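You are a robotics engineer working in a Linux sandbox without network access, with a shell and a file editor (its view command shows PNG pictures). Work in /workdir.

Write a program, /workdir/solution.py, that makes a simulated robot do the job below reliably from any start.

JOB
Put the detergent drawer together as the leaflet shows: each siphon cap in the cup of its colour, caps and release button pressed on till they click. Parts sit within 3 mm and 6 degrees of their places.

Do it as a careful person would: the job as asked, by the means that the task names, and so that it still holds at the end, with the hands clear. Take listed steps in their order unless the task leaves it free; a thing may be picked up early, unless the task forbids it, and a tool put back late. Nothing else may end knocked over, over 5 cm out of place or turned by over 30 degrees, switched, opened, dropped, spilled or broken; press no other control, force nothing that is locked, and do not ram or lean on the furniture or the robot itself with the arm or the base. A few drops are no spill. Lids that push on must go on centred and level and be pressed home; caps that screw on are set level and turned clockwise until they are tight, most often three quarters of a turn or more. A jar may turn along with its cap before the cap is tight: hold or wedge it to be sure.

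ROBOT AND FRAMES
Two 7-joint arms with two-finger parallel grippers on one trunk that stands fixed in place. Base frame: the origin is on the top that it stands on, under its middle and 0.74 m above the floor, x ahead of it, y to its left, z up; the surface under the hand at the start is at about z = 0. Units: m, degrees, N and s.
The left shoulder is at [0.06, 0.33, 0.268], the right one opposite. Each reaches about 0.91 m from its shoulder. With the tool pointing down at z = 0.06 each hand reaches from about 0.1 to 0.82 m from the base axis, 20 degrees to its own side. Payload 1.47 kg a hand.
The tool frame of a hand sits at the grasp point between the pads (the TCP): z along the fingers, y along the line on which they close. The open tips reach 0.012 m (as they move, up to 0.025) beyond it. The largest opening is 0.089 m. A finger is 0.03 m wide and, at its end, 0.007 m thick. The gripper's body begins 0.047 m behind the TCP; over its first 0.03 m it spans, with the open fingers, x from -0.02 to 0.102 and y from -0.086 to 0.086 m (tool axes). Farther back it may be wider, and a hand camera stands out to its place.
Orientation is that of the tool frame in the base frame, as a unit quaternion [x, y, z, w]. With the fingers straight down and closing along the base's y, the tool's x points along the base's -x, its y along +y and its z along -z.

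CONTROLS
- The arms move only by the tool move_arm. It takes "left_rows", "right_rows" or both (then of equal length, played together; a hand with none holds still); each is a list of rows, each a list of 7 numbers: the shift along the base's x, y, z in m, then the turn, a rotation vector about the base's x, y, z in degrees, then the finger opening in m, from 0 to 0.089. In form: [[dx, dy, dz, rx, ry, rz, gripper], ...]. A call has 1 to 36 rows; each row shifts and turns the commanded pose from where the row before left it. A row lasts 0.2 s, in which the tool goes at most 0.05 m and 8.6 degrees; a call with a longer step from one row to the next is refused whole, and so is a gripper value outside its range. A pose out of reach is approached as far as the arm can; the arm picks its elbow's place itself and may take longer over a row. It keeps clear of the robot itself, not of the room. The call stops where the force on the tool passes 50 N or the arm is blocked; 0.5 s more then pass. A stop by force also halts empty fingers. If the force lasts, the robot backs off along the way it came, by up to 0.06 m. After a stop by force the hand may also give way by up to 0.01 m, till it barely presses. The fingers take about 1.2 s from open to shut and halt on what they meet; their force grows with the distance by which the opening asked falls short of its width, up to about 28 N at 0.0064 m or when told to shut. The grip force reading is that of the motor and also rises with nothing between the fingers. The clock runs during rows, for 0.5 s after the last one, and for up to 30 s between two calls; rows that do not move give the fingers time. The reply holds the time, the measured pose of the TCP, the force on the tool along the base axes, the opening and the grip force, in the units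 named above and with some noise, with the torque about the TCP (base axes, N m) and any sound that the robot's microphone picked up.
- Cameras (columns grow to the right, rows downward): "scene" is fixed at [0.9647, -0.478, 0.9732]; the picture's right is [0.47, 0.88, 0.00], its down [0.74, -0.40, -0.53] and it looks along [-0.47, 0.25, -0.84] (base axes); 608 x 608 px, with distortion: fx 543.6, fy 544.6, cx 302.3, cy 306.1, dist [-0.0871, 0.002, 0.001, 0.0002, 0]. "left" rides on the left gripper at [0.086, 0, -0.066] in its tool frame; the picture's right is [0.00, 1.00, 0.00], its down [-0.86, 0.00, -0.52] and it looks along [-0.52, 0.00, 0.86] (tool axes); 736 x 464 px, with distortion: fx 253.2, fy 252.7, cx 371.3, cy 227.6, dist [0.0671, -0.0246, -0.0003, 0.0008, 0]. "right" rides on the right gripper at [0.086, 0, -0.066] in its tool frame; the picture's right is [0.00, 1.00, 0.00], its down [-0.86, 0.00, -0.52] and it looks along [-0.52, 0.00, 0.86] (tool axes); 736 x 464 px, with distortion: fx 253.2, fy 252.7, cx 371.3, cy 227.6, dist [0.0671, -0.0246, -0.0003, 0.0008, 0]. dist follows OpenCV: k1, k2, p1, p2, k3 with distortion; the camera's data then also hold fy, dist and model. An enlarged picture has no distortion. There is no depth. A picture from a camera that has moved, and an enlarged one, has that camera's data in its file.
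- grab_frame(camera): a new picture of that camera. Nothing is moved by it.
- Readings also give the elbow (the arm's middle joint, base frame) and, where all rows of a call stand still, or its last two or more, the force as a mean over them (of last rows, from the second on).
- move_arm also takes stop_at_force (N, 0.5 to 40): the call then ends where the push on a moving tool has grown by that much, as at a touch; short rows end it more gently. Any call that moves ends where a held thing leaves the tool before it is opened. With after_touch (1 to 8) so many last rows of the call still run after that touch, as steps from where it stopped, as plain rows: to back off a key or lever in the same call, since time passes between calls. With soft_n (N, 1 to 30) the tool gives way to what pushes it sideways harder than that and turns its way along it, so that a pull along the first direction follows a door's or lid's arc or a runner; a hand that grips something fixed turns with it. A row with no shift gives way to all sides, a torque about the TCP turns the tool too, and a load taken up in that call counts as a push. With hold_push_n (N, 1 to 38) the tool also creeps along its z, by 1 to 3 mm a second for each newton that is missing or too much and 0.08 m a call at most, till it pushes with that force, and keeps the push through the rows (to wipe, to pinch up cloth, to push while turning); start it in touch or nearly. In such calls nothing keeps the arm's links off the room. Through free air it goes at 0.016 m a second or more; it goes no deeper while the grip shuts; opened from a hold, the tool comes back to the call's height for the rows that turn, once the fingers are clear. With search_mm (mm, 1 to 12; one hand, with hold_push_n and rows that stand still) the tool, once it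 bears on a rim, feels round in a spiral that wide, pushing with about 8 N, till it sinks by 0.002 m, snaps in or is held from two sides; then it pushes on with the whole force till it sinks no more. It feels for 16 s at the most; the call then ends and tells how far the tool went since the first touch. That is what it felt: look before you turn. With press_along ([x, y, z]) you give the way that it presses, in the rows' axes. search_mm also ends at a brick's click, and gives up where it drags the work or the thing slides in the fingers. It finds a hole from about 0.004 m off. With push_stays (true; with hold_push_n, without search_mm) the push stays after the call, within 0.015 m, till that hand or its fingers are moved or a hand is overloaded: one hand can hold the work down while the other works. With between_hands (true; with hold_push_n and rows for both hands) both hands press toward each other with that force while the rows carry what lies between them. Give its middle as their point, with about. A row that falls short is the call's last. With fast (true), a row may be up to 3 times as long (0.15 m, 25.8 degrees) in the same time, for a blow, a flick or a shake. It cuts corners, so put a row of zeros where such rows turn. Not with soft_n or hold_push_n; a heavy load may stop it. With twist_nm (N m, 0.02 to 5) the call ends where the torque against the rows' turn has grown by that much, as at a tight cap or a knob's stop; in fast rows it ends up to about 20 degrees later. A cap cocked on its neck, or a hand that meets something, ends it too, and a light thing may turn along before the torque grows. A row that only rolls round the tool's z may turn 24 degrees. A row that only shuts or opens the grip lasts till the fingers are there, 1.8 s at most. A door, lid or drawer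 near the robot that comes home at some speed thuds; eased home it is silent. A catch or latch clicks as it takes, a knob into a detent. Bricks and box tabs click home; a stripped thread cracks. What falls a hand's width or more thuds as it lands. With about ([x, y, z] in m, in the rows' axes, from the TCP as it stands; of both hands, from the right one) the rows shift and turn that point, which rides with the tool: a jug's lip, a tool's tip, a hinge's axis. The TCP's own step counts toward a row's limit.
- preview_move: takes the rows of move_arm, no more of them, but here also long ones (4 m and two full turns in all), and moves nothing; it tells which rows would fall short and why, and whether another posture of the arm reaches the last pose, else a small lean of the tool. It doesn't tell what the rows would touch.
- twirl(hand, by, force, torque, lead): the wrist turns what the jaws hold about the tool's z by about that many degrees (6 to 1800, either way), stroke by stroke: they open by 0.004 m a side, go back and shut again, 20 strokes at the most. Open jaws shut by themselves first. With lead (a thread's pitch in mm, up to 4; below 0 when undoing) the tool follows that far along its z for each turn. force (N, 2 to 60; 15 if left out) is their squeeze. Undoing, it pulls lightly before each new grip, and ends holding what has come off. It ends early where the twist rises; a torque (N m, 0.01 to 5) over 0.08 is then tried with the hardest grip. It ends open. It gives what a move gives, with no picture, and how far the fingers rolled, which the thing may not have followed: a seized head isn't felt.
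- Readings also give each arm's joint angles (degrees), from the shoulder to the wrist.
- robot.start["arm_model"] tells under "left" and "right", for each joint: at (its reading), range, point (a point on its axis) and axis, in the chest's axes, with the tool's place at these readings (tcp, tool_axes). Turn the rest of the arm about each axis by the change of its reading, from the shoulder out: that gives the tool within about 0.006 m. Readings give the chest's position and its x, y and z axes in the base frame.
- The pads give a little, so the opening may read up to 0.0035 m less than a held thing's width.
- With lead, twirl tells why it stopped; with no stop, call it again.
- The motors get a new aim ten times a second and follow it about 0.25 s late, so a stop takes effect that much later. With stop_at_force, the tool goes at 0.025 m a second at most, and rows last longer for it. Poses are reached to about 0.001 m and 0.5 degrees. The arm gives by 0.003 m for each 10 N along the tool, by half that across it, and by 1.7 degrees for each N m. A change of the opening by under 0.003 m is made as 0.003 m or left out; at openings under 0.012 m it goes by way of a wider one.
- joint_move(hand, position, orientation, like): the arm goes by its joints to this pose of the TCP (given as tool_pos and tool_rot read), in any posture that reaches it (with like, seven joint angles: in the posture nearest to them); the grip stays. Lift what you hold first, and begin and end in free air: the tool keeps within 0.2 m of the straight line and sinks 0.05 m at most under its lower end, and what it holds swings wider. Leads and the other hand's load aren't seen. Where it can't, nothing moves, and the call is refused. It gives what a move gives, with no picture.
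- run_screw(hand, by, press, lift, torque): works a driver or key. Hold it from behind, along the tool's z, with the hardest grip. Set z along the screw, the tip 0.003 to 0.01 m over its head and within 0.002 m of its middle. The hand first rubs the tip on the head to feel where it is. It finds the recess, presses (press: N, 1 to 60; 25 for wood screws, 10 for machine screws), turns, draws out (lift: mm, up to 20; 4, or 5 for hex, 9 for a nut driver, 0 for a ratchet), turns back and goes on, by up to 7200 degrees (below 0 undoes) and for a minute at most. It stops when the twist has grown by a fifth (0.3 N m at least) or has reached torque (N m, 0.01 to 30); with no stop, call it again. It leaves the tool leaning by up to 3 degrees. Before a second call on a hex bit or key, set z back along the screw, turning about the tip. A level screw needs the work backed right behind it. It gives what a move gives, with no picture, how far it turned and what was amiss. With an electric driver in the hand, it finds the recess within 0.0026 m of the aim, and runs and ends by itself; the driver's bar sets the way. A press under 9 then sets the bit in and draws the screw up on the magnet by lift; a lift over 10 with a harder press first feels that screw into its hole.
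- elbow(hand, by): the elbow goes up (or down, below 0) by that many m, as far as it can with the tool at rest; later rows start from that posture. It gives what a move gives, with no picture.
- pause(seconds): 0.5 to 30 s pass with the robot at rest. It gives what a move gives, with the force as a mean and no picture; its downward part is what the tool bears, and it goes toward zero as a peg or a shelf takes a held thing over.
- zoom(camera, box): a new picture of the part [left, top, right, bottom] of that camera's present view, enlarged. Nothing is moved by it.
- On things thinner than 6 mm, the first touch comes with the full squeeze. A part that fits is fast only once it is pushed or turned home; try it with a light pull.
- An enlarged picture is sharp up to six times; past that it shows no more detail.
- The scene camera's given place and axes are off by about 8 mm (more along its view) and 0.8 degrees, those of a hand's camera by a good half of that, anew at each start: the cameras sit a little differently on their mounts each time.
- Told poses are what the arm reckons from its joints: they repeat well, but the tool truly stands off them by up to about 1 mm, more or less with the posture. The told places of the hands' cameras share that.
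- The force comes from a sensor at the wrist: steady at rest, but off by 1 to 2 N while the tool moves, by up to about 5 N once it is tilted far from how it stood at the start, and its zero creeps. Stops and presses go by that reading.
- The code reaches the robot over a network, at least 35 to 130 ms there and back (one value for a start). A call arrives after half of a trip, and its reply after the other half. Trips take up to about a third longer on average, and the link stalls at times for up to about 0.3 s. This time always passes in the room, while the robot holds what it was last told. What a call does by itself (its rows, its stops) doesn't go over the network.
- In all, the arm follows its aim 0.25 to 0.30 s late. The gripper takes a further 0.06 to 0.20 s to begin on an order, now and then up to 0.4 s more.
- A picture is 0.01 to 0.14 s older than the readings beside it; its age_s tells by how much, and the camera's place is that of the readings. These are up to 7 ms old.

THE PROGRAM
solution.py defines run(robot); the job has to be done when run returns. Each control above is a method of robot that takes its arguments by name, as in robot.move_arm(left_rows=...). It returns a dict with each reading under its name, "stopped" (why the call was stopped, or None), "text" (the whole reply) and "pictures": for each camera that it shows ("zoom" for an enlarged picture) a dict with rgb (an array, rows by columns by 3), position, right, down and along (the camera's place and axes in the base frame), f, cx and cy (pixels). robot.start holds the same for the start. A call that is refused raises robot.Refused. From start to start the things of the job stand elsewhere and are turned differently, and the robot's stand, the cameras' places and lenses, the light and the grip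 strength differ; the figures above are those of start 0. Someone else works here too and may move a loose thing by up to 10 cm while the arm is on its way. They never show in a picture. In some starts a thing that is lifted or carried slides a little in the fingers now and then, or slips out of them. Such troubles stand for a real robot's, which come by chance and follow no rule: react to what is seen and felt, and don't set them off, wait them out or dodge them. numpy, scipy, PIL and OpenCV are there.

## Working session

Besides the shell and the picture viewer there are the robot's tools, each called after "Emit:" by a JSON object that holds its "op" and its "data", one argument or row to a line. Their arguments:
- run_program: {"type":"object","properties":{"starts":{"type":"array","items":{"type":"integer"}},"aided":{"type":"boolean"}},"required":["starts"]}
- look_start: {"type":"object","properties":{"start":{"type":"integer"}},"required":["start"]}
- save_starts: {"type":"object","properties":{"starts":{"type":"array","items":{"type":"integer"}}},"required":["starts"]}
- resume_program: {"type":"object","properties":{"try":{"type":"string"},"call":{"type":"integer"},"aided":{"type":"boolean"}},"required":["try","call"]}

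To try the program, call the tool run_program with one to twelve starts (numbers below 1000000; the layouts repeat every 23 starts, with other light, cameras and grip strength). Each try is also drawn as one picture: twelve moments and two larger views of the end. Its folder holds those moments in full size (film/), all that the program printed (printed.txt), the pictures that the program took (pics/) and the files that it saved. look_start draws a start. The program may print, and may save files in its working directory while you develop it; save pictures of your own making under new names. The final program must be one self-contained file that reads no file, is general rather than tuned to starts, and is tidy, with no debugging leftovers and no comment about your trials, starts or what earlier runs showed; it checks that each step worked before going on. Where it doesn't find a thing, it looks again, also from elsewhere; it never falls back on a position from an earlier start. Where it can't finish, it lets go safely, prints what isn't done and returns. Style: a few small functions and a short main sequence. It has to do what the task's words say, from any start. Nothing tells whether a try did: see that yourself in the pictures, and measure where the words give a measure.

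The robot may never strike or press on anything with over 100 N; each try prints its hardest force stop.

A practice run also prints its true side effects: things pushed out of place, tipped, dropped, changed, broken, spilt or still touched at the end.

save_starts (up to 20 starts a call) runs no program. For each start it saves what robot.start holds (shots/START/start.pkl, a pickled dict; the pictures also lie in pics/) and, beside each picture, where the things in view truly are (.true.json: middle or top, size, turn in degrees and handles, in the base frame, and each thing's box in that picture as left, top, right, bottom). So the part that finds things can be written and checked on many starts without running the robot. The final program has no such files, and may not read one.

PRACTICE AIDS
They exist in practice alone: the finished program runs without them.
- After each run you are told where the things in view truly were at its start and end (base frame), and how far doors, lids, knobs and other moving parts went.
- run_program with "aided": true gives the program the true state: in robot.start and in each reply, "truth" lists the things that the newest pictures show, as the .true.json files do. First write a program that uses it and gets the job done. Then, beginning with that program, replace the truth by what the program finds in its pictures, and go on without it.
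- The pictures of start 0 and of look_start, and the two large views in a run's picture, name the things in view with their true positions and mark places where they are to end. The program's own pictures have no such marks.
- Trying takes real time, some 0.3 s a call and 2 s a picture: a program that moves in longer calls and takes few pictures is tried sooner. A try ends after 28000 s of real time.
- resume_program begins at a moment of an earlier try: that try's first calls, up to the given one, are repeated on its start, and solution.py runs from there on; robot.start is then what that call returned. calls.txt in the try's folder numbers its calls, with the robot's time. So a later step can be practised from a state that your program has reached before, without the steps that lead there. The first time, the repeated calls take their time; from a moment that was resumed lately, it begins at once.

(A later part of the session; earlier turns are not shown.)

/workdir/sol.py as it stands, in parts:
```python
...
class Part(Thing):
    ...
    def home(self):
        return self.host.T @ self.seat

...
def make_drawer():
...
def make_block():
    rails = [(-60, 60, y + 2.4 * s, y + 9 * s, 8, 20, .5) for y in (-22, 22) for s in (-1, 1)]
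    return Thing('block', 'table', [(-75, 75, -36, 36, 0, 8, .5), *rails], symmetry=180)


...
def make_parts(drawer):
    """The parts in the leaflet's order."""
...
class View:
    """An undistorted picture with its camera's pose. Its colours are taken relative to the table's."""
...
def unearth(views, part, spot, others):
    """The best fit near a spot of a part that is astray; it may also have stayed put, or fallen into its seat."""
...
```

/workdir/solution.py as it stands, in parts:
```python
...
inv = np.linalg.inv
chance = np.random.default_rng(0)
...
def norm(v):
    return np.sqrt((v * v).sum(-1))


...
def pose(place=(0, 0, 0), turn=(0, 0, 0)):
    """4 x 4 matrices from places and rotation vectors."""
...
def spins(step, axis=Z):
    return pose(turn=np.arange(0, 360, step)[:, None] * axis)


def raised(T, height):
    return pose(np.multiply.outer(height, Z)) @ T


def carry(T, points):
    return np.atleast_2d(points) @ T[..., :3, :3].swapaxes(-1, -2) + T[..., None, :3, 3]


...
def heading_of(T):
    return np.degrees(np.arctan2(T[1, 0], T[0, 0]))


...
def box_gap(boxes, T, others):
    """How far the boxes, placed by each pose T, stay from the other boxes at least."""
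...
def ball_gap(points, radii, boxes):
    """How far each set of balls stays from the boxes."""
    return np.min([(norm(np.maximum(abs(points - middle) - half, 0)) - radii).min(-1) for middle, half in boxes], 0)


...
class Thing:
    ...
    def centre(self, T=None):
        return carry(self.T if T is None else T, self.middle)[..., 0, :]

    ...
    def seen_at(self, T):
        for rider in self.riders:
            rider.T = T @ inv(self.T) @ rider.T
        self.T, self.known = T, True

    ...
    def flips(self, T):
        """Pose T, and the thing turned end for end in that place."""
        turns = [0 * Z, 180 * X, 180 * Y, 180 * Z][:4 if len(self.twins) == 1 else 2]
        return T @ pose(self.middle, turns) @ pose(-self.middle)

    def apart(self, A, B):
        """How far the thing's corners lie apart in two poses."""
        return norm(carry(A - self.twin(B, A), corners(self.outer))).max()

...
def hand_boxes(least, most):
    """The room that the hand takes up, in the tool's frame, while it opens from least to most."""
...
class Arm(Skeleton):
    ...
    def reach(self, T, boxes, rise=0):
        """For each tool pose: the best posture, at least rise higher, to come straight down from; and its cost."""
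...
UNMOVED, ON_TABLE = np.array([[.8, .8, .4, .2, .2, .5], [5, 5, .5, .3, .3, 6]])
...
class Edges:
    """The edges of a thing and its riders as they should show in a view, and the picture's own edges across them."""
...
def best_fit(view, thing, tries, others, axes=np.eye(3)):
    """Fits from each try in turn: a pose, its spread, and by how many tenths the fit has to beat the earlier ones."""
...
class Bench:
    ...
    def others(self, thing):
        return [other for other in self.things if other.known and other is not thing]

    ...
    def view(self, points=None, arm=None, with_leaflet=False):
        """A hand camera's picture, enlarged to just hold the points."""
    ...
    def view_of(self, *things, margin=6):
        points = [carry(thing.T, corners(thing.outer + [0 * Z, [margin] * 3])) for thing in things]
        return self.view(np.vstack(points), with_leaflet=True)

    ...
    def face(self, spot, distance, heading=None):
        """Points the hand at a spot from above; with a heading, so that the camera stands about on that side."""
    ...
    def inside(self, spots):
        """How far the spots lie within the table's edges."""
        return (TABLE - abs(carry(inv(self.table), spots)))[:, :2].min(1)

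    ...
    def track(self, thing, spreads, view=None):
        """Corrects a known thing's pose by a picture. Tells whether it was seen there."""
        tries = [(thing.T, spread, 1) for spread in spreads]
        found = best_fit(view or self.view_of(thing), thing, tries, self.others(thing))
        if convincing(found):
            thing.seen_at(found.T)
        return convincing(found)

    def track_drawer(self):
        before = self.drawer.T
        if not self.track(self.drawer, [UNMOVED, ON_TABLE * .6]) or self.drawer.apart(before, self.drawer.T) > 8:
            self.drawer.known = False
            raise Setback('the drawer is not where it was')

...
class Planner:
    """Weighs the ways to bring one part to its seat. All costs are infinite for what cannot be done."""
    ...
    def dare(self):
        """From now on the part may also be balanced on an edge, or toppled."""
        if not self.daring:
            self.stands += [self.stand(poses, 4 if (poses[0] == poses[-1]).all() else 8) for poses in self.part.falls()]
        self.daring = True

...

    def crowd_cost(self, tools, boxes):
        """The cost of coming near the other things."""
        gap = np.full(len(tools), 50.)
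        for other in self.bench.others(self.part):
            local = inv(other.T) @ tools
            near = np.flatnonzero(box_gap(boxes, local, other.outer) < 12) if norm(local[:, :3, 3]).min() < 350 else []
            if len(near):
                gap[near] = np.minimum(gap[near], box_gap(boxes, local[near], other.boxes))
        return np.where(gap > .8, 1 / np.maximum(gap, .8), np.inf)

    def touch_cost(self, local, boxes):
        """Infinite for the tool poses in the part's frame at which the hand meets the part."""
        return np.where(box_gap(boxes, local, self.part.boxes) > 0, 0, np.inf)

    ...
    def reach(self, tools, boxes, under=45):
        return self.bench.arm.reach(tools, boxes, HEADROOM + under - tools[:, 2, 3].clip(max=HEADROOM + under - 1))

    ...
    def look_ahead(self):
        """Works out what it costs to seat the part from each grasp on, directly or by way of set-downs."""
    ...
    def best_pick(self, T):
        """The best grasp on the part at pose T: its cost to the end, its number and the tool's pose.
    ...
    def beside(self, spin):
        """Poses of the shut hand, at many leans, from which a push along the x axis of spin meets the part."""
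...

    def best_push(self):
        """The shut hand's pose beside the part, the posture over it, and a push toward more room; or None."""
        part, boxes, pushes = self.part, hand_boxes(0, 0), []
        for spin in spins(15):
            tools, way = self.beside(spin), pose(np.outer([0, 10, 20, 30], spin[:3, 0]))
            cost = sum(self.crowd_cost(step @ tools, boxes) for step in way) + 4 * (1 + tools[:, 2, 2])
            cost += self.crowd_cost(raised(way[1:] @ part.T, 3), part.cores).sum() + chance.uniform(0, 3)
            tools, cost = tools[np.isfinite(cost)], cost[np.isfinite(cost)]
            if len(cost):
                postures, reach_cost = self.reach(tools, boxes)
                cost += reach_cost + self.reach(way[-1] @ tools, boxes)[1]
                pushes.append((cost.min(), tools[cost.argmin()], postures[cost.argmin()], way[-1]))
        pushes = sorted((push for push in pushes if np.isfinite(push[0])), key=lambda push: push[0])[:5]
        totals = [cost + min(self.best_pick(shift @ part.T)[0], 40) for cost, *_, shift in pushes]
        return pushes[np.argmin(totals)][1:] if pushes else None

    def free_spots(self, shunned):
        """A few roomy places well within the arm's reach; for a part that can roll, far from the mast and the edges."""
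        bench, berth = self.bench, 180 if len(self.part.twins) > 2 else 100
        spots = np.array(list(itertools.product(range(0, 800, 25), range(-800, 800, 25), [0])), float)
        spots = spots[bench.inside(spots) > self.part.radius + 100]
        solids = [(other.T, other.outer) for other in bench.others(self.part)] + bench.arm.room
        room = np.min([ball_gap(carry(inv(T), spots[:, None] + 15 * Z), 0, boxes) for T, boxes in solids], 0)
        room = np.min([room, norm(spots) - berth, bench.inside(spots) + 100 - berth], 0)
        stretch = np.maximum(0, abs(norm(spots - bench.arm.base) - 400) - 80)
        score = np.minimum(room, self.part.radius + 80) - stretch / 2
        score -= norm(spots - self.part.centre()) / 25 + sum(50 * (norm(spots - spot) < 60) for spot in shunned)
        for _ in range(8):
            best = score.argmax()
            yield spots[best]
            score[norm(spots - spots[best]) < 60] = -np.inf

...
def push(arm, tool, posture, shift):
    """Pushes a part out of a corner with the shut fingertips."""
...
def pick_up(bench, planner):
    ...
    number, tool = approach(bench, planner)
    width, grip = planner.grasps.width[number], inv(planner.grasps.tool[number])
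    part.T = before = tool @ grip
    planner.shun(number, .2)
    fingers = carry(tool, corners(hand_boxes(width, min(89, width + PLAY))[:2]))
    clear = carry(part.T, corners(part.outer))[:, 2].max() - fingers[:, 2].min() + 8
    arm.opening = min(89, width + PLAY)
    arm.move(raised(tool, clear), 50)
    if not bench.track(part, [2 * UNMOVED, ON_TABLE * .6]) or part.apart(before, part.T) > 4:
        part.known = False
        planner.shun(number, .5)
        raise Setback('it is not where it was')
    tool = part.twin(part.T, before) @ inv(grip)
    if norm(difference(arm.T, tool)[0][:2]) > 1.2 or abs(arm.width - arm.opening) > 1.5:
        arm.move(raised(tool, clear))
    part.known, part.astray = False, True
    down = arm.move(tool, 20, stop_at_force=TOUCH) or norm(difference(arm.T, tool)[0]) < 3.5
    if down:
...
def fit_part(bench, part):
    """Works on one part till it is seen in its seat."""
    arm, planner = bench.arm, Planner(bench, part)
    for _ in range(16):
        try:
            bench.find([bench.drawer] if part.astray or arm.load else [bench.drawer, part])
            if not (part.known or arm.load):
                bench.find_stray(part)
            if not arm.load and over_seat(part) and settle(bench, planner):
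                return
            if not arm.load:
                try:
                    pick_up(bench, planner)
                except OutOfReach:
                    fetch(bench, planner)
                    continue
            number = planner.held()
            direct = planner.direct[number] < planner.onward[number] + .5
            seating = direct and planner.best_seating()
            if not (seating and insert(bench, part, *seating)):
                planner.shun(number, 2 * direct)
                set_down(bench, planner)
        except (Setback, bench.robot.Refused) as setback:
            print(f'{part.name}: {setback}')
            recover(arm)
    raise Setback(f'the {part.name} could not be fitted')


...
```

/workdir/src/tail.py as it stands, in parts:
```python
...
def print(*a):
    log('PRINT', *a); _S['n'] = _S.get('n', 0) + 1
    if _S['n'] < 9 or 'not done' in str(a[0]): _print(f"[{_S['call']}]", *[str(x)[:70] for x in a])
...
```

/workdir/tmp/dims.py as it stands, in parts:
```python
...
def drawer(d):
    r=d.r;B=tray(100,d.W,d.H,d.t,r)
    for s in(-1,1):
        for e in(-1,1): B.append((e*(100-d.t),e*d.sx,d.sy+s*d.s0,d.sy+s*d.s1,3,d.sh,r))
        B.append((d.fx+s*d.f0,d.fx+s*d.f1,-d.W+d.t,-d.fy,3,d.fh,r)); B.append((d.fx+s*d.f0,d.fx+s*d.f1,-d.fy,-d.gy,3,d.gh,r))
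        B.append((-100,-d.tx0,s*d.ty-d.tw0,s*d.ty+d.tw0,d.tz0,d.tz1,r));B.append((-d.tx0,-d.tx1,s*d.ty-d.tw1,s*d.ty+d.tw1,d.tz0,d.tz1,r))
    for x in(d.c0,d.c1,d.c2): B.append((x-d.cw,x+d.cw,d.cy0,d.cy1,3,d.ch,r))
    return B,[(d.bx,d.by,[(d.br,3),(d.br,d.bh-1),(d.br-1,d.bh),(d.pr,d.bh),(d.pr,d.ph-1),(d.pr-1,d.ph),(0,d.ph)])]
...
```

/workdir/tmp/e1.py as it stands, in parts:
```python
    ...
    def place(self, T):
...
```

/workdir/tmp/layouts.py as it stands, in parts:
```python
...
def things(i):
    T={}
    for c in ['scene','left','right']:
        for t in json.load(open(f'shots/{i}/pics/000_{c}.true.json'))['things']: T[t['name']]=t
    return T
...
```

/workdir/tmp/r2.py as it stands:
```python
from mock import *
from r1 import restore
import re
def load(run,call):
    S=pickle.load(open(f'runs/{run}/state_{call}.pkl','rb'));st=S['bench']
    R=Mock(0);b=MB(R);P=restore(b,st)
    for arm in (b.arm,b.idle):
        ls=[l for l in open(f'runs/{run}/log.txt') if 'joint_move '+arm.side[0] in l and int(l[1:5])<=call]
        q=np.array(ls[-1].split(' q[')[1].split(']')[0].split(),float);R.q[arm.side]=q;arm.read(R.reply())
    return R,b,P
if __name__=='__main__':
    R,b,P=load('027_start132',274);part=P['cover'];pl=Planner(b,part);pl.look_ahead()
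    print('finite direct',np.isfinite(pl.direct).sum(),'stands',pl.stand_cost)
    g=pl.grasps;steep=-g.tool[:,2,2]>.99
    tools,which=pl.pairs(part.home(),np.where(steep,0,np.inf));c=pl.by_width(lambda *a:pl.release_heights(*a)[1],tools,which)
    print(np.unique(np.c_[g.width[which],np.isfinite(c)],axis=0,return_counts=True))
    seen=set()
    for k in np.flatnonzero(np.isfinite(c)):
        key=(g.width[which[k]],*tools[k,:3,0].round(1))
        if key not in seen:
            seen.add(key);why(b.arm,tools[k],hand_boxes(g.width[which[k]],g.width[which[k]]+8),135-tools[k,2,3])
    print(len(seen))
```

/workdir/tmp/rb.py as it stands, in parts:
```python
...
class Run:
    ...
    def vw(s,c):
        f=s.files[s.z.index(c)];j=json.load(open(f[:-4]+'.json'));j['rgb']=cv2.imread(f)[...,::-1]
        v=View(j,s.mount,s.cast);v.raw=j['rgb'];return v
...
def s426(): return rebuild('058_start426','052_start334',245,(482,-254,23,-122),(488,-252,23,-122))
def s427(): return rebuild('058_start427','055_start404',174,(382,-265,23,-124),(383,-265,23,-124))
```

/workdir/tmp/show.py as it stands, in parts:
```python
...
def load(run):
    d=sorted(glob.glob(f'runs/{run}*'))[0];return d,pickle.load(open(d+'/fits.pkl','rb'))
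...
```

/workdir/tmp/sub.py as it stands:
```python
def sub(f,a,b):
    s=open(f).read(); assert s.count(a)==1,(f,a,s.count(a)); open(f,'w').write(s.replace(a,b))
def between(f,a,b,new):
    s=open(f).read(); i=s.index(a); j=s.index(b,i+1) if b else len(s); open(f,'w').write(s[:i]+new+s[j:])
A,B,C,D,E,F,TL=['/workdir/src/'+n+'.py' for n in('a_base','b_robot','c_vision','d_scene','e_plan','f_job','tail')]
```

View /workdir/tmp/v.png

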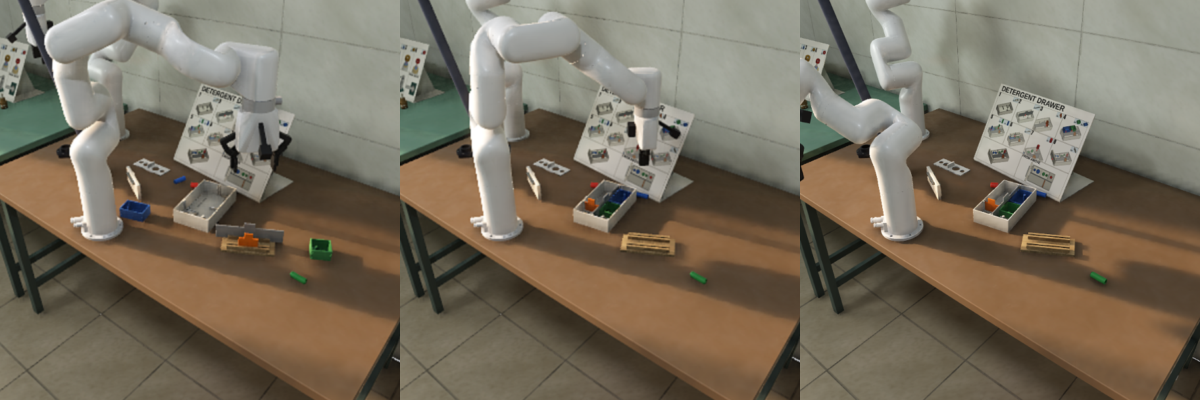

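```bash
cd /workdir; diff sol.py sol_clean_057.py && diff solution.py sol_clean_057.py && echo same; ls tmp/resume.py tmp/drops.txt 2>&1; cat src/tail.py; cat tmp/sub.py; cat build.sh
```

```text
same
ls: cannot access 'tmp/resume.py': No such file or directory
ls: cannot access 'tmp/drops.txt': No such file or directory


# ================================================================ DEV
import pickle, sys, os, traceback, re
np.set_printoptions(precision=1, suppress=True, linewidth=220)
_LOG = open('log.txt', 'w'); _S = dict(call=0, clock=0, pic=0, truth={}, views={}, fits=[], bench=None)
_T0 = time.time()
def log(*a): _print(f"[{_S['call']:4d} {_S['clock']:5.0f} {time.time() - _T0:4.0f}]", *a, file=_LOG, flush=True)
_print = print
def print(*a):
    log('PRINT', *a); _S['n'] = _S.get('n', 0) + 1
    if _S['n'] < 9 or 'not done' in str(a[0]): _print(f"[{_S['call']}]", *[str(x)[:70] for x in a])
_NAMES = {'detergent drawer':'drawer','drawer divider':'divider','liquid flap':'flap','softener cup':'blue cup','bleach cup':'green cup','cup cover':'cover','drawer front':'front','blue siphon cap':'blue cap','green siphon cap':'green cap','release button':'button','leaflet':'leaflet','slotted block':'block'}
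class _Proxy:
    def __init__(s, r): s.r, s.start, s.Refused = r, r.start, r.Refused
    def __getattr__(s, name):
        def call(**k):
            _S['call'] += 1
            try: out = getattr(s.r, name)(**k)
            except s.Refused as e:
                log(name, 'REFUSED', e, np.round(k.get('like', 0))); raise
            _S['clock'] = out.get('clock', _S['clock'])
            if name in ('zoom', 'grab_frame'):
                _S['pic'] += 1
                _S['truth'] = {}
                tr = out.get('truth') or []
                for t in (tr.get('things', []) if isinstance(tr, dict) else tr): _S['truth'][_NAMES.get(t['name'], t['name'])] = t
                log(' zoom', k['camera'], 'pic', _S['pic'], np.round(k['box']).astype(int))
            elif name == 'preview_move':
                if 'every row' not in out['text']: log(' preview', out['text'][-170:])
            else:
                h = k.get('hand') or ('left' if 'left_rows' in k else 'right')
                what = ''
                if name == 'move_arm':
                    rows = np.array(k[h + '_rows']); what = f"n{len(rows)} d{rows[:, :3].sum(0) * 1000} r{rows[:, 3:6].sum(0)} o{rows[-1, 6] * 1000:.1f} " + ' '.join(f'{a}={b}' for a, b in k.items() if 'rows' not in a)
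                else: what = f"dq{abs(np.array(out[h + '_joint angles']) - k['like']).max():.1f} q{np.round(out[h + '_joint angles']).astype(int)}" + (f" LIKE{np.round(k['like'])}" if abs(np.array(out[h + '_joint angles']) - k['like']).max() > 10 else '') if 'like' in k else str(k)
                extra = [l for l in out['text'].split('\n') if l.strip() and 'joints allow' not in l and not re.match(r'\s*(clock|left_|right_|chest)', l)]
                log(' ' + name, h[0], what, '-> p', np.array(out[h + '_tool_pos']) * 1000, 'F', np.array(out[h + '_wrist_force']), f"w{out[h + '_gripper_width'] * 1000:.1f} g{out[h + '_grip_force']}", ' / '.join(extra)[:330])
            return out
        return call
_vinit = View.__init__
def _v(s, picture, *a):
    _vinit(s, picture, *a); s.n = _S['pic']; s.call = _S['call']; s.truth = _S['truth']
View.__init__ = _v
_fit = fit
def _keep(view):
    if view.n not in _S['views']: _S['views'][view.n] = dict(T=view.T, told=view.told, f=view.focal, mid=view.middle, cast=view.cast, clear=np.packbits(view.clear), size=view.size, call=view.call, truth=view.truth)
def fit(views, thing, T, spread, others=(), axes=np.eye(3)):
    out = _fit(views, thing, T, spread, others, axes)
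    for view in views:
        _keep(view)
        _S['fits'].append(dict(pic=view.n, name=thing.name, T0=T, spread=spread, axes=axes, others={o.name: o.T for o in others}, own=thing.T, riders=[r.name for r in thing.riders], out=tuple(out), rec=_S.get('rec')))
    if not _S.get('rec'): _say('fit', view, thing, out, T)
    return out
_une = unearth
def unearth(views, part, spot, others):
    _S['rec'] = True; t0 = time.process_time(); [_keep(v) for v in views]
    dig = dict(pics=[v.n for v in views], name=part.name, spot=spot, others={o.name: o.T for o in others}, riders=[r.name for r in _S['drawer'].riders]); _S.setdefault('digs', []).append(dig)
    try: out = _une(views, part, spot, others)
    finally: _S['rec'] = False
    dig['out'] = tuple(out)
    _say(f'UNEARTH {[v.n for v in views]} cpu{time.process_time() - t0:.0f}', next((v for v in views if part.name in v.truth), views[0]), part, out)
    return out
_DROPS = eval(open('/workdir/tmp/drops.txt').read()) if os.path.exists('/workdir/tmp/drops.txt') else None
def _maybe_drop(arm, phase):
    if not _DROPS or not arm.load: return
    if 'plan' not in _S:
        rng = _S['rng'] = np.random.default_rng(int(os.getcwd().split('start')[-1]) + _DROPS['seed'])
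        _S['plan'] = {n: rng.choice(_DROPS['phases']) for n in _DROPS['parts'] if rng.random() < _DROPS['p']}; log('PLAN', _S['plan'])
    if _S['plan'].get(arm.load.name) not in phase: return
    what = _S['plan'].pop(arm.load.name); log('DROP', arm.load.name, what)
    if what in ('aside', 'way'): arm.move(pose(_S['rng'].normal(size=3) * [20, 20, 0] + 10 * Z) @ arm.T)
    load, arm.load = arm.load, None; keep = arm.opening; arm.open_to(arm.width + 8); arm.load = load; arm.open_to(keep)
    log('DROP did not fall')
def _mess(bench, part, up):
    pl = Planner(bench, part); pl.dare(); log('MESS', part.name, up)
    wanted = [k for k, s in enumerate(pl.stands) if (s.last @ part.twins)[:, 2, :3].dot(up).max() > .97]
    goal = np.array([pl.stands[k].down_cost for k in wanted]); pl.seating_cost = lambda: goal.min(0)
    for _ in range(5):
        try:
            if not (part.known or bench.arm.load): bench.find_stray(part) if part.astray else bench.find([part])
            if not bench.arm.load: pick_up(bench, pl)
            n = pl.held(); final = pl.direct[n] < pl.onward[n] + .5
            if final: pl.next_stand[n] = wanted[goal[:, n].argmin()]
            set_down(bench, pl)
            if final: break
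        except Setback as e: log('mess setback', e); recover(bench.arm)
    part.known, part.astray = False, True; log('MESSED')
_fp = fit_part
def fit_part(bench, part):
    if _DROPS and part.name in _DROPS.get('mess', {}):
        ups = _DROPS['mess'][part.name]; _mess(bench, part, np.array(ups[int(os.getcwd().split('start')[-1]) % len(ups)]))
    try: _fp(bench, part)
    except Setback as e:
        if not _DROPS: raise
        print('not done:', e); put_away(bench.arm)
_lu = line_up
def line_up(bench, part, height):
    _maybe_drop(bench.arm, ('over', 'aside')); out = _lu(bench, part, height); _maybe_drop(bench.arm, ('mouth',)); return out
_pu = pick_up
def pick_up(bench, planner):
    _pu(bench, planner); out = planner.held(); g = planner.grasps; log('  grasp w', g.width[out], 'cost', g.cost[out].round(1), 'onward', planner.onward[out].round(1), 'lean', np.degrees(np.arccos(min(1, -bench.arm.T[2, 2]))).round()); _maybe_drop(bench.arm, ('lift', 'way')); return out
def _say(tag, view, thing, out, T=None):
    t = view.truth.get(thing.name); s = ''
    if T is not None: d = difference(T, out.T); s += f' d{thing.centre(out.T) - thing.centre(T)} r{d[1]}'
    if t: s += f" ERR{thing.centre(out.T) - 1000 * np.array(t['centre'])} yaw{t['yaw']} tilt{t['tilt']}"
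    log(f'   {tag} {thing.name} q{out.quality:.2f} e{out.evidence:.0f} c{thing.centre(out.T)} yaw{np.degrees(np.arctan2(out.T[1, 0], out.T[0, 0])):.1f} z{np.round(out.T[:3, 2], 2).tolist()}' + s)
_rec = recognise
def recognise(views, thing, *a):
    _S['rec'] = True; view = views[-1]
    try: out = _rec(views, thing, *a)
    finally: _S['rec'] = False
    if out: _say('rec', view, thing, out[0]); log('      rivals', [(round(float(f.evidence)), round(float(thing.apart(f.T, out[0].T)))) for f in out[1:6] if np.isfinite(f.evidence)])
    else: log('   rec', thing.name, 'nothing')
    return out
def _wrap(owner, name):
    f = owner[name] if isinstance(owner, dict) else getattr(owner, name)
    def g(*a, **k):
        log(name.upper(), *[x.name if isinstance(x, Thing) else [t.name for t in x] if isinstance(x, list) and x and isinstance(x[0], Thing) else np.round(x, 1) for x in a if isinstance(x, (Thing, int, float)) or isinstance(x, np.ndarray) and x.size <= 3 or isinstance(x, list) and x and isinstance(x[0], Thing)])
        if name == 'fit_part':
            b = a[0]; _S['drawer'] = b.drawer; r = b.robot; ov = b.overview; b.robot = b.arm.robot = b.idle.robot = None; b.overview = []
            pickle.dump(dict(bench=_state(b), part=a[1].name), open(f"state_{_S['call']}.pkl", 'wb')); b.robot = b.arm.robot = b.idle.robot = r; b.overview = ov
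        out = f(*a, **k)
        if name == 'calibrate': log('  mount', *[np.round(v, 2).tolist() for v in difference(np.eye(4), a[0].arm.mount)], a[0].drawer.T[:3, 3])
        if name in ('look_at_seat', 'press', 'insert'): log('  ->', out, *([round(a[1].apart(a[1].T, a[1].home()), 1), carry(inv(a[1].home()), a[1].centre())[0] - a[1].middle] if name != 'press' else []))
        if name == 'fence': log('  ->', a[0].leaflet[:3, 3], np.degrees(np.arctan2(a[0].leaflet[1, 0], a[0].leaflet[0, 0])))
        return out
    owner.__setitem__(name, g) if isinstance(owner, dict) else setattr(owner, name, g)
def _state(b):
    simple = lambda o: {k: v for k, v in vars(o).items() if k in ('T', 'known', 'astray', 'bias', 'camera', 'mount', 'cast', 'opening', 'room', 'lens', 'leaflet', 'table', 'spread', 'scene_box')}
    return dict(side=b.arm.side, bench=simple(b), arm=simple(b.arm), idle=simple(b.idle), things={t.name: (simple(t), [r.name for r in t.riders]) for t in b.things})
for _n in ('survey', 'park', 'calibrate', 'identify', 'look_round', 'look', 'face', 'fence', 'measure_leaflet', 'rummage'):
    if hasattr(Bench, _n): _wrap(Bench, _n)
for _n in ('approach', 'pick_up', 'set_down', 'line_up', 'insert', 'lower', 'press', 'look_at_seat', 'fit_part', 'recover', 'fetch', 'draw_out', 'push'):
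    if _n in globals(): _wrap(globals(), _n)
_run = run
def run(robot):
    try:
        if os.path.exists('/workdir/tmp/resume.py'): exec(open('/workdir/tmp/resume.py').read(), globals()); _resume(_Proxy(robot))
        else: _run(_Proxy(robot))
    except Exception: log(traceback.format_exc()); _print(traceback.format_exc()[-600:])
    finally: pickle.dump(dict(views=_S['views'], fits=_S['fits'], digs=_S.get('digs', [])), open('fits.pkl', 'wb')); _print('clock', _S['clock'], 'calls', _S['call'], 'pics', _S['pic'], 'cpu', round(time.process_time()), 'wall', round(time.time() - _T0))
def sub(f,a,b):
    s=open(f).read(); assert s.count(a)==1,(f,a,s.count(a)); open(f,'w').write(s.replace(a,b))
def between(f,a,b,new):
    s=open(f).read(); i=s.index(a); j=s.index(b,i+1) if b else len(s); open(f,'w').write(s[:i]+new+s[j:])
A,B,C,D,E,F,TL=['/workdir/src/'+n+'.py' for n in('a_base','b_robot','c_vision','d_scene','e_plan','f_job','tail')]
#!/bin/sh
cd /workdir; cat src/[a-z]_*.py > sol.py; cat sol.py src/tail.py > solution.py
```

```bash
cd /workdir; cp -r src src_bak_058; cat > tmp/e.py <<'E'
from sub import *
between(E,'    def crowd_cost(','    def touch_cost(','''    def gap(self, T, boxes):
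        """How far the boxes, at each pose T, stay from the other things."""
        gap = np.full(len(T), 50.)
        for other in self.bench.others(self.part):
            local = inv(other.T) @ T
            near = np.flatnonzero(box_gap(boxes, local, other.outer) < 12) if norm(local[:, :3, 3]).min() < 350 else []
            if len(near):
                gap[near] = np.minimum(gap[near], box_gap(boxes, local[near], other.boxes))
        return gap

    def crowd_cost(self, tools, boxes):
        """The cost of coming near the other things."""
        gap = self.gap(tools, boxes)
        return np.where(gap > .8, 1 / np.maximum(gap, .8), np.inf)

''')
between(E,'    def best_push(','    def free_spots(','''    def slide_cost(self, shifts):
        """The cost of the part's rubbing on other things as it slides, and of its ending near the leaflet or an edge."""
        bench, poses = self.bench, raised(shifts @ self.part.T, 3)
        rubbing = max(0, -self.gap(poses, self.part.cores).min())
        end = self.part.centre(poses[-1])
        room = min(norm(end) - 100, bench.inside(end)[0],
                   *[ball_gap(carry(inv(T), end), 0, solid) for T, solid in bench.arm.room])
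        return rubbing + max(0, 110 - room) / 4 if rubbing < 12 else np.inf

    def pushes(self, spin):
        """A short and two longer pushes along the x axis of spin: cost, hand's pose, posture over it, and shift."""
        boxes, tools = hand_boxes(0, 0), self.beside(spin)
        way = pose(np.outer(np.arange(0, 101, 10), spin[:3, 0]))
        crowd = np.array([self.crowd_cost(step @ tools, boxes) for step in way])
        lean = 4 * (1 + tools[:, 2, 2]) + chance.uniform(0, 3)
        for steps in (3, 6, 10):
            cost = lean + 3 * crowd[:steps + 1].max(0) + self.slide_cost(way[1:steps + 1]) + steps / 3
            live = np.flatnonzero(np.isfinite(cost))
            if len(live):
                postures, reach_cost = self.reach(tools[live], boxes)
                cost = cost[live] + reach_cost + self.reach(way[steps] @ tools[live], boxes)[1]
                yield cost.min(), tools[live[cost.argmin()]], postures[cost.argmin()], way[steps]

    def best_push(self):
        """The shut hand's pose beside the part, the posture over it, and a push toward more room; or None."""
        lengthwise = np.roll(self.part.T, -self.part.outer[0, 1].argmax(), 1)
        ways = spins(15) @ pose(turn=heading_of(lengthwise) * Z)
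        best = np.inf, None
        for cost, *push in sorted((push for spin in ways for push in self.pushes(spin)), key=lambda push: push[0])[:12]:
            if cost < best[0]:
                total = cost + min(self.best_pick(push[-1] @ self.part.T)[0], 40)
                best = (total, push) if total < best[0] else best
        return best[1]

''')
sub(A,'''        """Pose T, and the thing turned end for end in that place."""
        turns = [0 * Z, 180 * X, 180 * Y, 180 * Z][:4 if len(self.twins) == 1 else 2]
        return T @ pose(self.middle, turns) @ pose(-self.middle)
''','''        """Pose T, and the thing turned end for end in that place, about its middle and about its weight."""
        turns = [0 * Z, 180 * X, 180 * Y, 180 * Z][:4 if len(self.twins) == 1 else 2]
        return np.vstack([T @ pose(about, turns) @ pose(-about) for about in (self.middle, self.weight)])
''')
sub(D,'''    def track_drawer(self):''','''    def hides(self, thing, view):
        """Whether the hand and the other things should hide most of a thing in a view."""
        return Edges(view, thing, thing.T, self.others(thing)).share < .4

    def track_drawer(self):''')
sub(F,'''    if not bench.track(part, [2 * UNMOVED, ON_TABLE * .6]) or part.apart(before, part.T) > 4:
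''','''    view = bench.view_of(part)
    seen = bench.track(part, [2 * UNMOVED, ON_TABLE * .6], view) and part.apart(before, part.T) < 4
    if not seen:
        part.T = before
    if not (seen or bench.hides(part, view)):
''')
sub(F,'for _ in range(16):','for _ in range(20):')
E
python3 tmp/e.py; ./build.sh; cp sol_clean_057.py solution.py
cat > tmp/q4.py <<'E'
from rb import *
import time as tm
R,b,P,r=s427()
Ts,D=pickle.load(open('tmp/cap427.pkl','rb'))
b.drawer.seen_at(D)
part=P['blue cap'];part.T=Ts[276];part.known=True
for c in [c for c in r.z if 274<c<325]:
    v=r.vw(c);T=v.told@inv(b.arm.camera)
    f=best_fit(v,part,[(part.T,s,1) for s in (2*UNMOVED,ON_TABLE*.6)],b.others(part))
    print(c,T[:3,3].round(),'share %.2f'%Edges(v,part,part.T,b.others(part)).share,'q %.2f e %.0f'%f[1:],'apart %.1f'%part.apart(f.T,part.T))
b.face(part.centre(),110,0)
for k in (276,334,373,412):
    part.T=Ts[k];pl=Planner(b,part);pl.dare();pl.look_ahead();t=tm.time()
    p=pl.best_push();print(k,part.centre().round(),'pick',pl.best_pick(part.T)[0],'push',p and (p[0][:3,3].round(),p[2][:3,3].round(),pl.best_pick(p[2]@part.T)[0]),round(tm.time()-t))
E
cat > tmp/q5.py <<'E'
from rb import *
import time as tm
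R,b,P,r=s426()
for k in (302,324):
    T,D=pickle.load(open(f'tmp/cover426_{k}.pkl','rb'))
    b.drawer.seen_at(D)
    part=P['cover'];part.T=T;part.known=True
    b.face(part.centre(),110,0)
    pl=Planner(b,part);pl.dare();pl.look_ahead()
    for _ in range(2):
        t=tm.time();p=pl.best_push();print(k,part.centre().round(),'pick',pl.best_pick(part.T)[0],'push',p and (p[0][:3,3].round(),p[0][:3,2].round(2),p[2][:3,3].round(),pl.best_pick(p[2]@part.T)[0]),round(tm.time()-t))
E
export OMP_NUM_THREADS=1 OPENBLAS_NUM_THREADS=1; (timeout 250 python3 tmp/q4.py > tmp/q4.out 2>&1 &  timeout 250 python3 tmp/q5.py > tmp/q5.out 2>&1; wait); cat tmp/q4.out tmp/q5.out
```

```text
276 [ 467. -183.  147.] share 0.58 q 0.90 e 67 apart 1.4
278 [ 470. -183.  147.] share 1.00 q 0.97 e 136 apart 1.6
280 [ 464. -182.  147.] share 1.00 q 0.77 e 88 apart 1.4
282 [ 471. -182.  134.] share 0.58 q 0.96 e 70 apart 0.6
285 [ 471. -179.   50.] share 0.00 q 0.00 e -1000 apart 0.0
290 [ 467. -184.  147.] share 0.58 q 0.90 e 68 apart 1.6
292 [ 470. -183.  147.] share 1.00 q 0.98 e 137 apart 1.2
294 [ 464. -182.  147.] share 1.00 q 0.77 e 89 apart 1.6
296 [ 470. -182.  134.] share 0.58 q 0.96 e 68 apart 0.9
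299 [ 470. -178.   51.] share 0.00 q 0.00 e -1000 apart 0.0
304 [ 467. -184.  147.] share 0.58 q 0.91 e 68 apart 1.5
306 [ 470. -183.  147.] share 1.00 q 0.90 e 114 apart 0.6
308 [ 463. -183.  147.] share 1.00 q 0.86 e 116 apart 0.6
315 [ 381. -264.  193.] share 0.48 q 0.58 e 15 apart 9.6
317 [ 383. -263.  193.] share 0.72 q 0.72 e 44 apart 10.4
319 [ 382. -263.  193.] share 0.94 q 0.85 e 54 apart 10.7
321 [ 382. -264.  193.] share 0.00 q 0.00 e -1000 apart 0.0
276 [ 467. -184.    8.] pick inf push (array([ 437., -148.,   34.]), array([ 21., -21.,   0.]), inf) 19
334 [ 490. -198.    7.] pick inf push None 13
373 [ 508. -203.    8.] pick inf push (array([ 534., -243.,   33.]), array([-21.,  21.,   0.]), inf) 40
412 [ 503. -191.    8.] pick inf push None 28
302 [ 566. -297.   19.] pick inf push (array([ 516., -367.,   28.]), array([-0.,  0., -1.]), array([17., 25.,  0.]), inf) 10
302 [ 566. -297.   19.] pick inf push (array([ 516., -367.,   28.]), array([-0.,  0., -1.]), array([17., 25.,  0.]), inf) 10
324 [ 566. -297.   19.] pick inf push (array([ 516., -368.,   28.]), array([-0.,  0., -1.]), array([17., 25.,  0.]), inf) 8
324 [ 566. -297.   19.] pick inf push (array([ 516., -368.,   28.]), array([-0.,  0., -1.]), array([17., 25.,  0.]), inf) 8
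```

```bash
cd /workdir; cat > tmp/q4.py <<'E'
from rb import *
import time as tm,sys
if sys.argv[1]=='427':
    R,b,P,r=s427()
    Ts,D=pickle.load(open('tmp/cap427.pkl','rb'));part=P['blue cap'];Ts=[Ts[276],Ts[334]]
else:
    R,b,P,r=s426();T,D=pickle.load(open('tmp/cover426_324.pkl','rb'));part=P['cover'];Ts=[T]
b.drawer.seen_at(D);part.known=True
for T in Ts:
    part.T=T;b.face(part.centre(),110,0)
    pl=Planner(b,part);pl.dare();pl.look_ahead();t=tm.time()
    print('centre',part.centre().round(),'pick',pl.best_pick(T)[0],pl.roomy,tm.time()-t)
    lengthwise = np.roll(part.T, -part.outer[0, 1].argmax(), 1)
    ways = spins(15) @ pose(turn=heading_of(lengthwise) * Z)
    L=sorted((p for s in ways for p in pl.pushes(s)),key=lambda p:p[0]);print(len(L),tm.time()-t)
    for c,tool,q,sh in L[:16]:
        t=tm.time();print(round(c,1),sh[:2,3].round(),'lean',lean(tool),'pick',round(pl.best_pick(sh@T)[0],1),pl.roomy,round(tm.time()-t,1))
E
export OMP_NUM_THREADS=1 OPENBLAS_NUM_THREADS=1; (timeout 120 python3 tmp/q4.py 427 > tmp/q4.out 2>&1 &  timeout 120 python3 tmp/q4.py 426 > tmp/q5.out 2>&1; wait); cat tmp/q4.out tmp/q5.out
```

```text
centre [ 467. -184.    8.] pick inf True 4.1280198097229
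18 11.903788328170776
28.9 [ 21. -21.] lean 20 pick inf True 2.0
30.7 [ 26. -15.] lean 40 pick inf True 3.5
33.4 [ 15. -26.] lean 40 pick inf False 2.3
inf [ 52. -30.] lean 20 pick inf True 5.0
inf [ 86. -51.] lean 20 pick 24.4 True 2.0
inf [-21.  21.] lean 20 pick 22.6 True 0.6
inf [-42.  43.] lean 20 pick 21.0 True 0.8
inf [-70.  71.] lean 20 pick 20.8 True 0.5
inf [-26.  15.] lean 20 pick 24.9 True 0.8
inf [-52.  30.] lean 20 pick 21.4 True 0.5
inf [-86.  51.] lean 40 pick inf False 1.5
inf [-29.   8.] lean 0 pick inf False 1.3
inf [-58.  16.] lean 20 pick inf False 1.9
inf [-30.   0.] lean 20 pick inf False 2.1
inf [-29.  -8.] lean 20 pick inf False 1.7
inf [  8. -29.] lean 20 pick inf False 2.3
centre [ 490. -198.    7.] pick inf True 2.722899913787842
39 14.653954267501831
inf [-25.  16.] lean 0 pick inf True 3.2
inf [-51.  32.] lean 20 pick 22.6 True 1.0
inf [-84.  54.] lean 20 pick 22.1 True 0.5
inf [-29.   9.] lean 20 pick 25.9 True 0.7
inf [-57.  18.] lean 40 pick 28.2 True 0.8
inf [-30.   1.] lean 20 pick inf False 1.9
inf [-29.  -6.] lean 20 pick inf False 1.5
inf [-27. -14.] lean 40 pick inf False 1.5
inf [-22. -20.] lean 0 pick inf False 1.1
inf [ -1. -30.] lean 40 pick 30.7 True 1.0
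inf [ -3. -60.] lean 40 pick 28.0 True 0.5
inf [  -4. -100.] lean 40 pick 26.9 True 0.6
inf [  6. -29.] lean 40 pick inf True 1.4
inf [ 13. -59.] lean 40 pick 27.3 True 1.0
inf [ 22. -98.] lean 40 pick 21.3 True 0.5
inf [ 14. -27.] lean 40 pick inf True 1.5
centre [ 566. -297.   19.] pick inf False 0.05691385269165039
9 9.004671096801758
4.7 [17. 25.] lean 0 pick inf False 0.1
6.0 [-17. -25.] lean 0 pick inf False 0.1
6.2 [34. 49.] lean 0 pick inf False 0.1
7.2 [-34. -49.] lean 0 pick inf False 0.1
8.6 [-57. -82.] lean 0 pick inf False 0.0
9.3 [10. 28.] lean 20 pick inf False 0.1
12.1 [57. 82.] lean 0 pick inf False 0.1
13.1 [-10. -28.] lean 20 pick inf False 0.1
13.2 [-23. -19.] lean 0 pick inf False 0.1
```

```bash
cd /workdir; cat > tmp/e.py <<'E'
from sub import *
sub(D,'self.others(thing)).share < .4','self.others(thing)).share < .2')
between(E,'    def best_push(','    def free_spots(','''    def best_push(self):
        """The shut hand's pose beside the part, the posture over it, and a push toward more room; or None.

        Where no push is sure to make room for the fingers, a long one is preferred.
        """
        lengthwise = np.roll(self.part.T, -self.part.outer[0, 1].argmax(), 1)
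        pushes = [push for spin in spins(15) @ pose(turn=heading_of(lengthwise) * Z) for push in self.pushes(spin)]
        pushes = sorted((push for push in pushes if np.isfinite(push[0])), key=lambda push: push[0])[:10]
        totals = [cost + min(self.best_pick(shift @ self.part.T)[0], 60 - norm(shift[:3, 3]) / 5)
                  for cost, *_, shift in pushes]
        return pushes[np.argmin(totals)][1:] if pushes else None

''')
sub(E,'''        """The cost of the part's rubbing on other things as it slides, and of its ending near the leaflet or an edge."""''','''        """The cost of the part's rubbing on other things as it slides, and of ending near the leaflet or an edge."""''')
sub(F,'''    seen = bench.track(part, [2 * UNMOVED, ON_TABLE * .6], view) and part.apart(before, part.T) < 4
    if not seen:
        part.T = before
    if not (seen or bench.hides(part, view)):
''','''    there = bench.hides(part, view) or bench.track(part, [2 * UNMOVED, ON_TABLE * .6], view)
    if not there or part.apart(before, part.T) > 4:
''')
E
python3 tmp/e.py; ./build.sh; cp sol_clean_057.py solution.py; awk 'length>120' sol.py; python3 tmp/unused.py
cat > tmp/q5.py <<'E'
from rb import *
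import time as tm
R,b,P,r=s426()
T,D=pickle.load(open(f'tmp/cover426_302.pkl','rb'))
b.drawer.seen_at(D)
part=P['cover'];part.T=T;part.known=True
b.face(part.centre(),110,0)
pl=Planner(b,part);pl.dare();pl.look_ahead()
t=tm.time();p=pl.best_push();print(part.centre().round(),'push',p and (p[0][:3,3].round(),p[0][:3,2].round(2),p[2][:3,3].round()),round(tm.time()-t))
push(b.arm,*p);print(b.arm.T[:3,3])
cs=[c for c in r.z if 300<c<308];print(cs)
views=[r.vw(c) for c in cs[:3]]
for k in range(3):
    part.T=raised(part.home(),60);t=tm.time()
    f=unearth(views,part,np.array([560,-290,18.]),b.others(part));print(part.centre(f.T).round(),f.T[:3,2].round(2),f[1:],round(tm.time()-t))
E
cat > tmp/q6.py <<'E'
from rb import *
import sys
# how often is a part counted as hidden in the ordinary close check
S=[]
for run in sorted(glob.glob('runs/05[2-5]_start*'))[-30:]:
    try: F=pickle.load(open(run+'/fits.pkl','rb'))
    except Exception: continue
    dr=make_drawer();P={t.name:t for t in [dr,make_block(),*make_parts(dr)]}
    for f in F['fits']:
        if f['name']=='drawer' or f['rec'] or not np.allclose(f['spread'],2*UNMOVED): continue
        v=F['views'][f['pic']]
        if v['T'][2,3]>185: continue
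        w=View.__new__(View);w.T,w.focal,w.middle,w.size=v['T'],v['f'],v['mid'],v['size'];w.clear=np.unpackbits(v['clear'])[:w.size.prod()].reshape(w.size[::-1])>0
        w.may_show=lambda c:np.zeros((2,2))
        for n,T in f['others'].items(): P[n].T=T
        S.append((f['name'],Edges(w,P[f['name']],f['T0'],[P[n] for n in f['others']]).share))
for n in sorted({n for n,_ in S}):
    s=np.array([x for m,x in S if m==n]);print(n,len(s),np.percentile(s,[0,10,50]).round(2),(s<.2).sum())
E
export OMP_NUM_THREADS=1 OPENBLAS_NUM_THREADS=1; (timeout 120 python3 tmp/q6.py > tmp/q4.out 2>&1 &  timeout 120 python3 tmp/q5.py > tmp/q5.out 2>&1; wait); cat tmp/q4.out tmp/q5.out
```

```text
unused def run
unused local score {'stage'}
191 [(21, 'route'), (22, 'candidates'), (22, 'find'), (25, 'calibrate'), (26, 'fit_part'), (27, 'best_set_down'), (27, 'stride'), (30, 'survey'), (33, 'guesses'), (33, 'pick_up'), (35, 'approach'), (40, 'fit')]
blue cap 58 [1. 1. 1.] 0
blue cup 33 [0.64 0.86 0.94] 0
button 53 [0.57 1.   1.  ] 0
cover 28 [0.83 0.88 0.92] 0
divider 17 [0.68 0.81 0.83] 0
flap 20 [0.65 0.7  0.73] 0
front 30 [0.81 0.84 0.92] 0
green cap 49 [0.83 1.   1.  ] 0
green cup 26 [0.72 0.76 0.79] 0
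[ 566. -297.   19.] push (array([ 610., -222.,   28.]), array([-0.,  0., -1.]), array([-57., -82.,   0.])) 8
[ 553.02 -304.27  114.64]
[302, 304, 306]
[ 566. -297.   19.] [ 0.49 -0.41 -0.77] (np.float64(0.8385434748126899), np.float64(1137.2620599163447)) 17
[ 566. -297.   19.] [ 0.49 -0.41 -0.77] (np.float64(0.8350517138175375), np.float64(1125.164249568912)) 18
[ 566. -296.   19.] [ 0.49 -0.41 -0.77] (np.float64(0.8378753454298671), np.float64(1130.2101658461695)) 15
```

```bash
cd /workdir; ./build.sh && cp sol.py solution.py && cp sol.py sol_clean_059.py; python3 -c "import solution"; diff sol_clean_057.py solution.py | head -120; (timeout 100 python3 tmp/p1.py "[3]" | tail -5)
```

```text
219c219
<         """Pose T, and the thing turned end for end in that place."""
---
>         """Pose T, and the thing turned end for end in that place, about its middle and about its weight."""
221c221
<         return T @ pose(self.middle, turns) @ pose(-self.middle)
---
>         return np.vstack([T @ pose(about, turns) @ pose(-about) for about in (self.middle, self.weight)])
1450a1451,1454
>     def hides(self, thing, view):
>         """Whether the hand and the other things should hide most of a thing in a view."""
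>         return Edges(view, thing, thing.T, self.others(thing)).share < .2
> 
1551,1553c1555,1557
<     def crowd_cost(self, tools, boxes):
<         """The cost of coming near the other things."""
<         gap = np.full(len(tools), 50.)
---
>     def gap(self, T, boxes):
>         """How far the boxes, at each pose T, stay from the other things."""
>         gap = np.full(len(T), 50.)
1555c1559
<             local = inv(other.T) @ tools
---
>             local = inv(other.T) @ T
1558a1563,1567
>         return gap
> 
>     def crowd_cost(self, tools, boxes):
>         """The cost of coming near the other things."""
>         gap = self.gap(tools, boxes)
1696a1706,1728
>     def slide_cost(self, shifts):
>         """The cost of the part's rubbing on other things as it slides, and of ending near the leaflet or an edge."""
>         bench, poses = self.bench, raised(shifts @ self.part.T, 3)
>         rubbing = max(0, -self.gap(poses, self.part.cores).min())
>         end = self.part.centre(poses[-1])
>         room = min(norm(end) - 100, bench.inside(end)[0],
>                    *[ball_gap(carry(inv(T), end), 0, solid) for T, solid in bench.arm.room])
>         return rubbing + max(0, 110 - room) / 4 if rubbing < 12 else np.inf
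> 
>     def pushes(self, spin):
>         """A short and two longer pushes along the x axis of spin: cost, hand's pose, posture over it, and shift."""
>         boxes, tools = hand_boxes(0, 0), self.beside(spin)
>         way = pose(np.outer(np.arange(0, 101, 10), spin[:3, 0]))
>         crowd = np.array([self.crowd_cost(step @ tools, boxes) for step in way])
>         lean = 4 * (1 + tools[:, 2, 2]) + chance.uniform(0, 3)
>         for steps in (3, 6, 10):
>             cost = lean + 3 * crowd[:steps + 1].max(0) + self.slide_cost(way[1:steps + 1]) + steps / 3
>             live = np.flatnonzero(np.isfinite(cost))
>             if len(live):
>                 postures, reach_cost = self.reach(tools[live], boxes)
>                 cost = cost[live] + reach_cost + self.reach(way[steps] @ tools[live], boxes)[1]
>                 yield cost.min(), tools[live[cost.argmin()]], postures[cost.argmin()], way[steps]
> 
1698,1710c1730,1738
<         """The shut hand's pose beside the part, the posture over it, and a push toward more room; or None."""
<         part, boxes, pushes = self.part, hand_boxes(0, 0), []
<         for spin in spins(15):
<             tools, way = self.beside(spin), pose(np.outer([0, 10, 20, 30], spin[:3, 0]))
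<             cost = sum(self.crowd_cost(step @ tools, boxes) for step in way) + 4 * (1 + tools[:, 2, 2])
<             cost += self.crowd_cost(raised(way[1:] @ part.T, 3), part.cores).sum() + chance.uniform(0, 3)
<             tools, cost = tools[np.isfinite(cost)], cost[np.isfinite(cost)]
<             if len(cost):
<                 postures, reach_cost = self.reach(tools, boxes)
<                 cost += reach_cost + self.reach(way[-1] @ tools, boxes)[1]
<                 pushes.append((cost.min(), tools[cost.argmin()], postures[cost.argmin()], way[-1]))
<         pushes = sorted((push for push in pushes if np.isfinite(push[0])), key=lambda push: push[0])[:5]
<         totals = [cost + min(self.best_pick(shift @ part.T)[0], 40) for cost, *_, shift in pushes]
---
>         """The shut hand's pose beside the part, the posture over it, and a push toward more room; or None.
> 
>         Where no push is sure to make room for the fingers, a long one is preferred.
>         """
>         lengthwise = np.roll(self.part.T, -self.part.outer[0, 1].argmax(), 1)
>         pushes = [push for spin in spins(15) @ pose(turn=heading_of(lengthwise) * Z) for push in self.pushes(spin)]
>         pushes = sorted((push for push in pushes if np.isfinite(push[0])), key=lambda push: push[0])[:10]
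>         totals = [cost + min(self.best_pick(shift @ self.part.T)[0], 60 - norm(shift[:3, 3]) / 5)
>                   for cost, *_, shift in pushes]
1821c1849,1851
<     if not bench.track(part, [2 * UNMOVED, ON_TABLE * .6]) or part.apart(before, part.T) > 4:
---
>     view = bench.view_of(part)
>     there = bench.hides(part, view) or bench.track(part, [2 * UNMOVED, ON_TABLE * .6], view)
>     if not there or part.apart(before, part.T) > 4:
1990c2020
<     for _ in range(16):
---
>     for _ in range(20):
  blue cap   cpu  8.7 t  44 jm7 pick w16 lean45 c1.9 on7.4 | down lean45 [475. 600.] | pick w16 lean0 c1.5 on1.4 | seat h0 lean0 | press [-0.  0. 69.]
  green cap  cpu 13.7 t  36 jm5 pick w16 lean45 c1.9 on7.7 | down lean45 [275. 100.] | pick w16 lean0 c1.5 on1.5 | seat h0 lean0 | press [ 0.  0. 69.]
  cover      cpu  0.8 t  19 jm2 pick w6 lean0 c1.2 on1.1 | seat h0 lean0 | press [ 4.  0. 43.]
  button     cpu  9.4 t  39 jm6 pick w18 lean45 c3.8 on8.2 | down lean45 [500. 450.] | pick w18 lean0 c1.8 on1.7 | seat h3 lean0 | press [ 0.  0. 51.]
  front      cpu  1.2 t  24 jm2 pick w19 lean0 c1.9 on2.0 | seat h6 lean0 | press [-6.  0. 83.]
```

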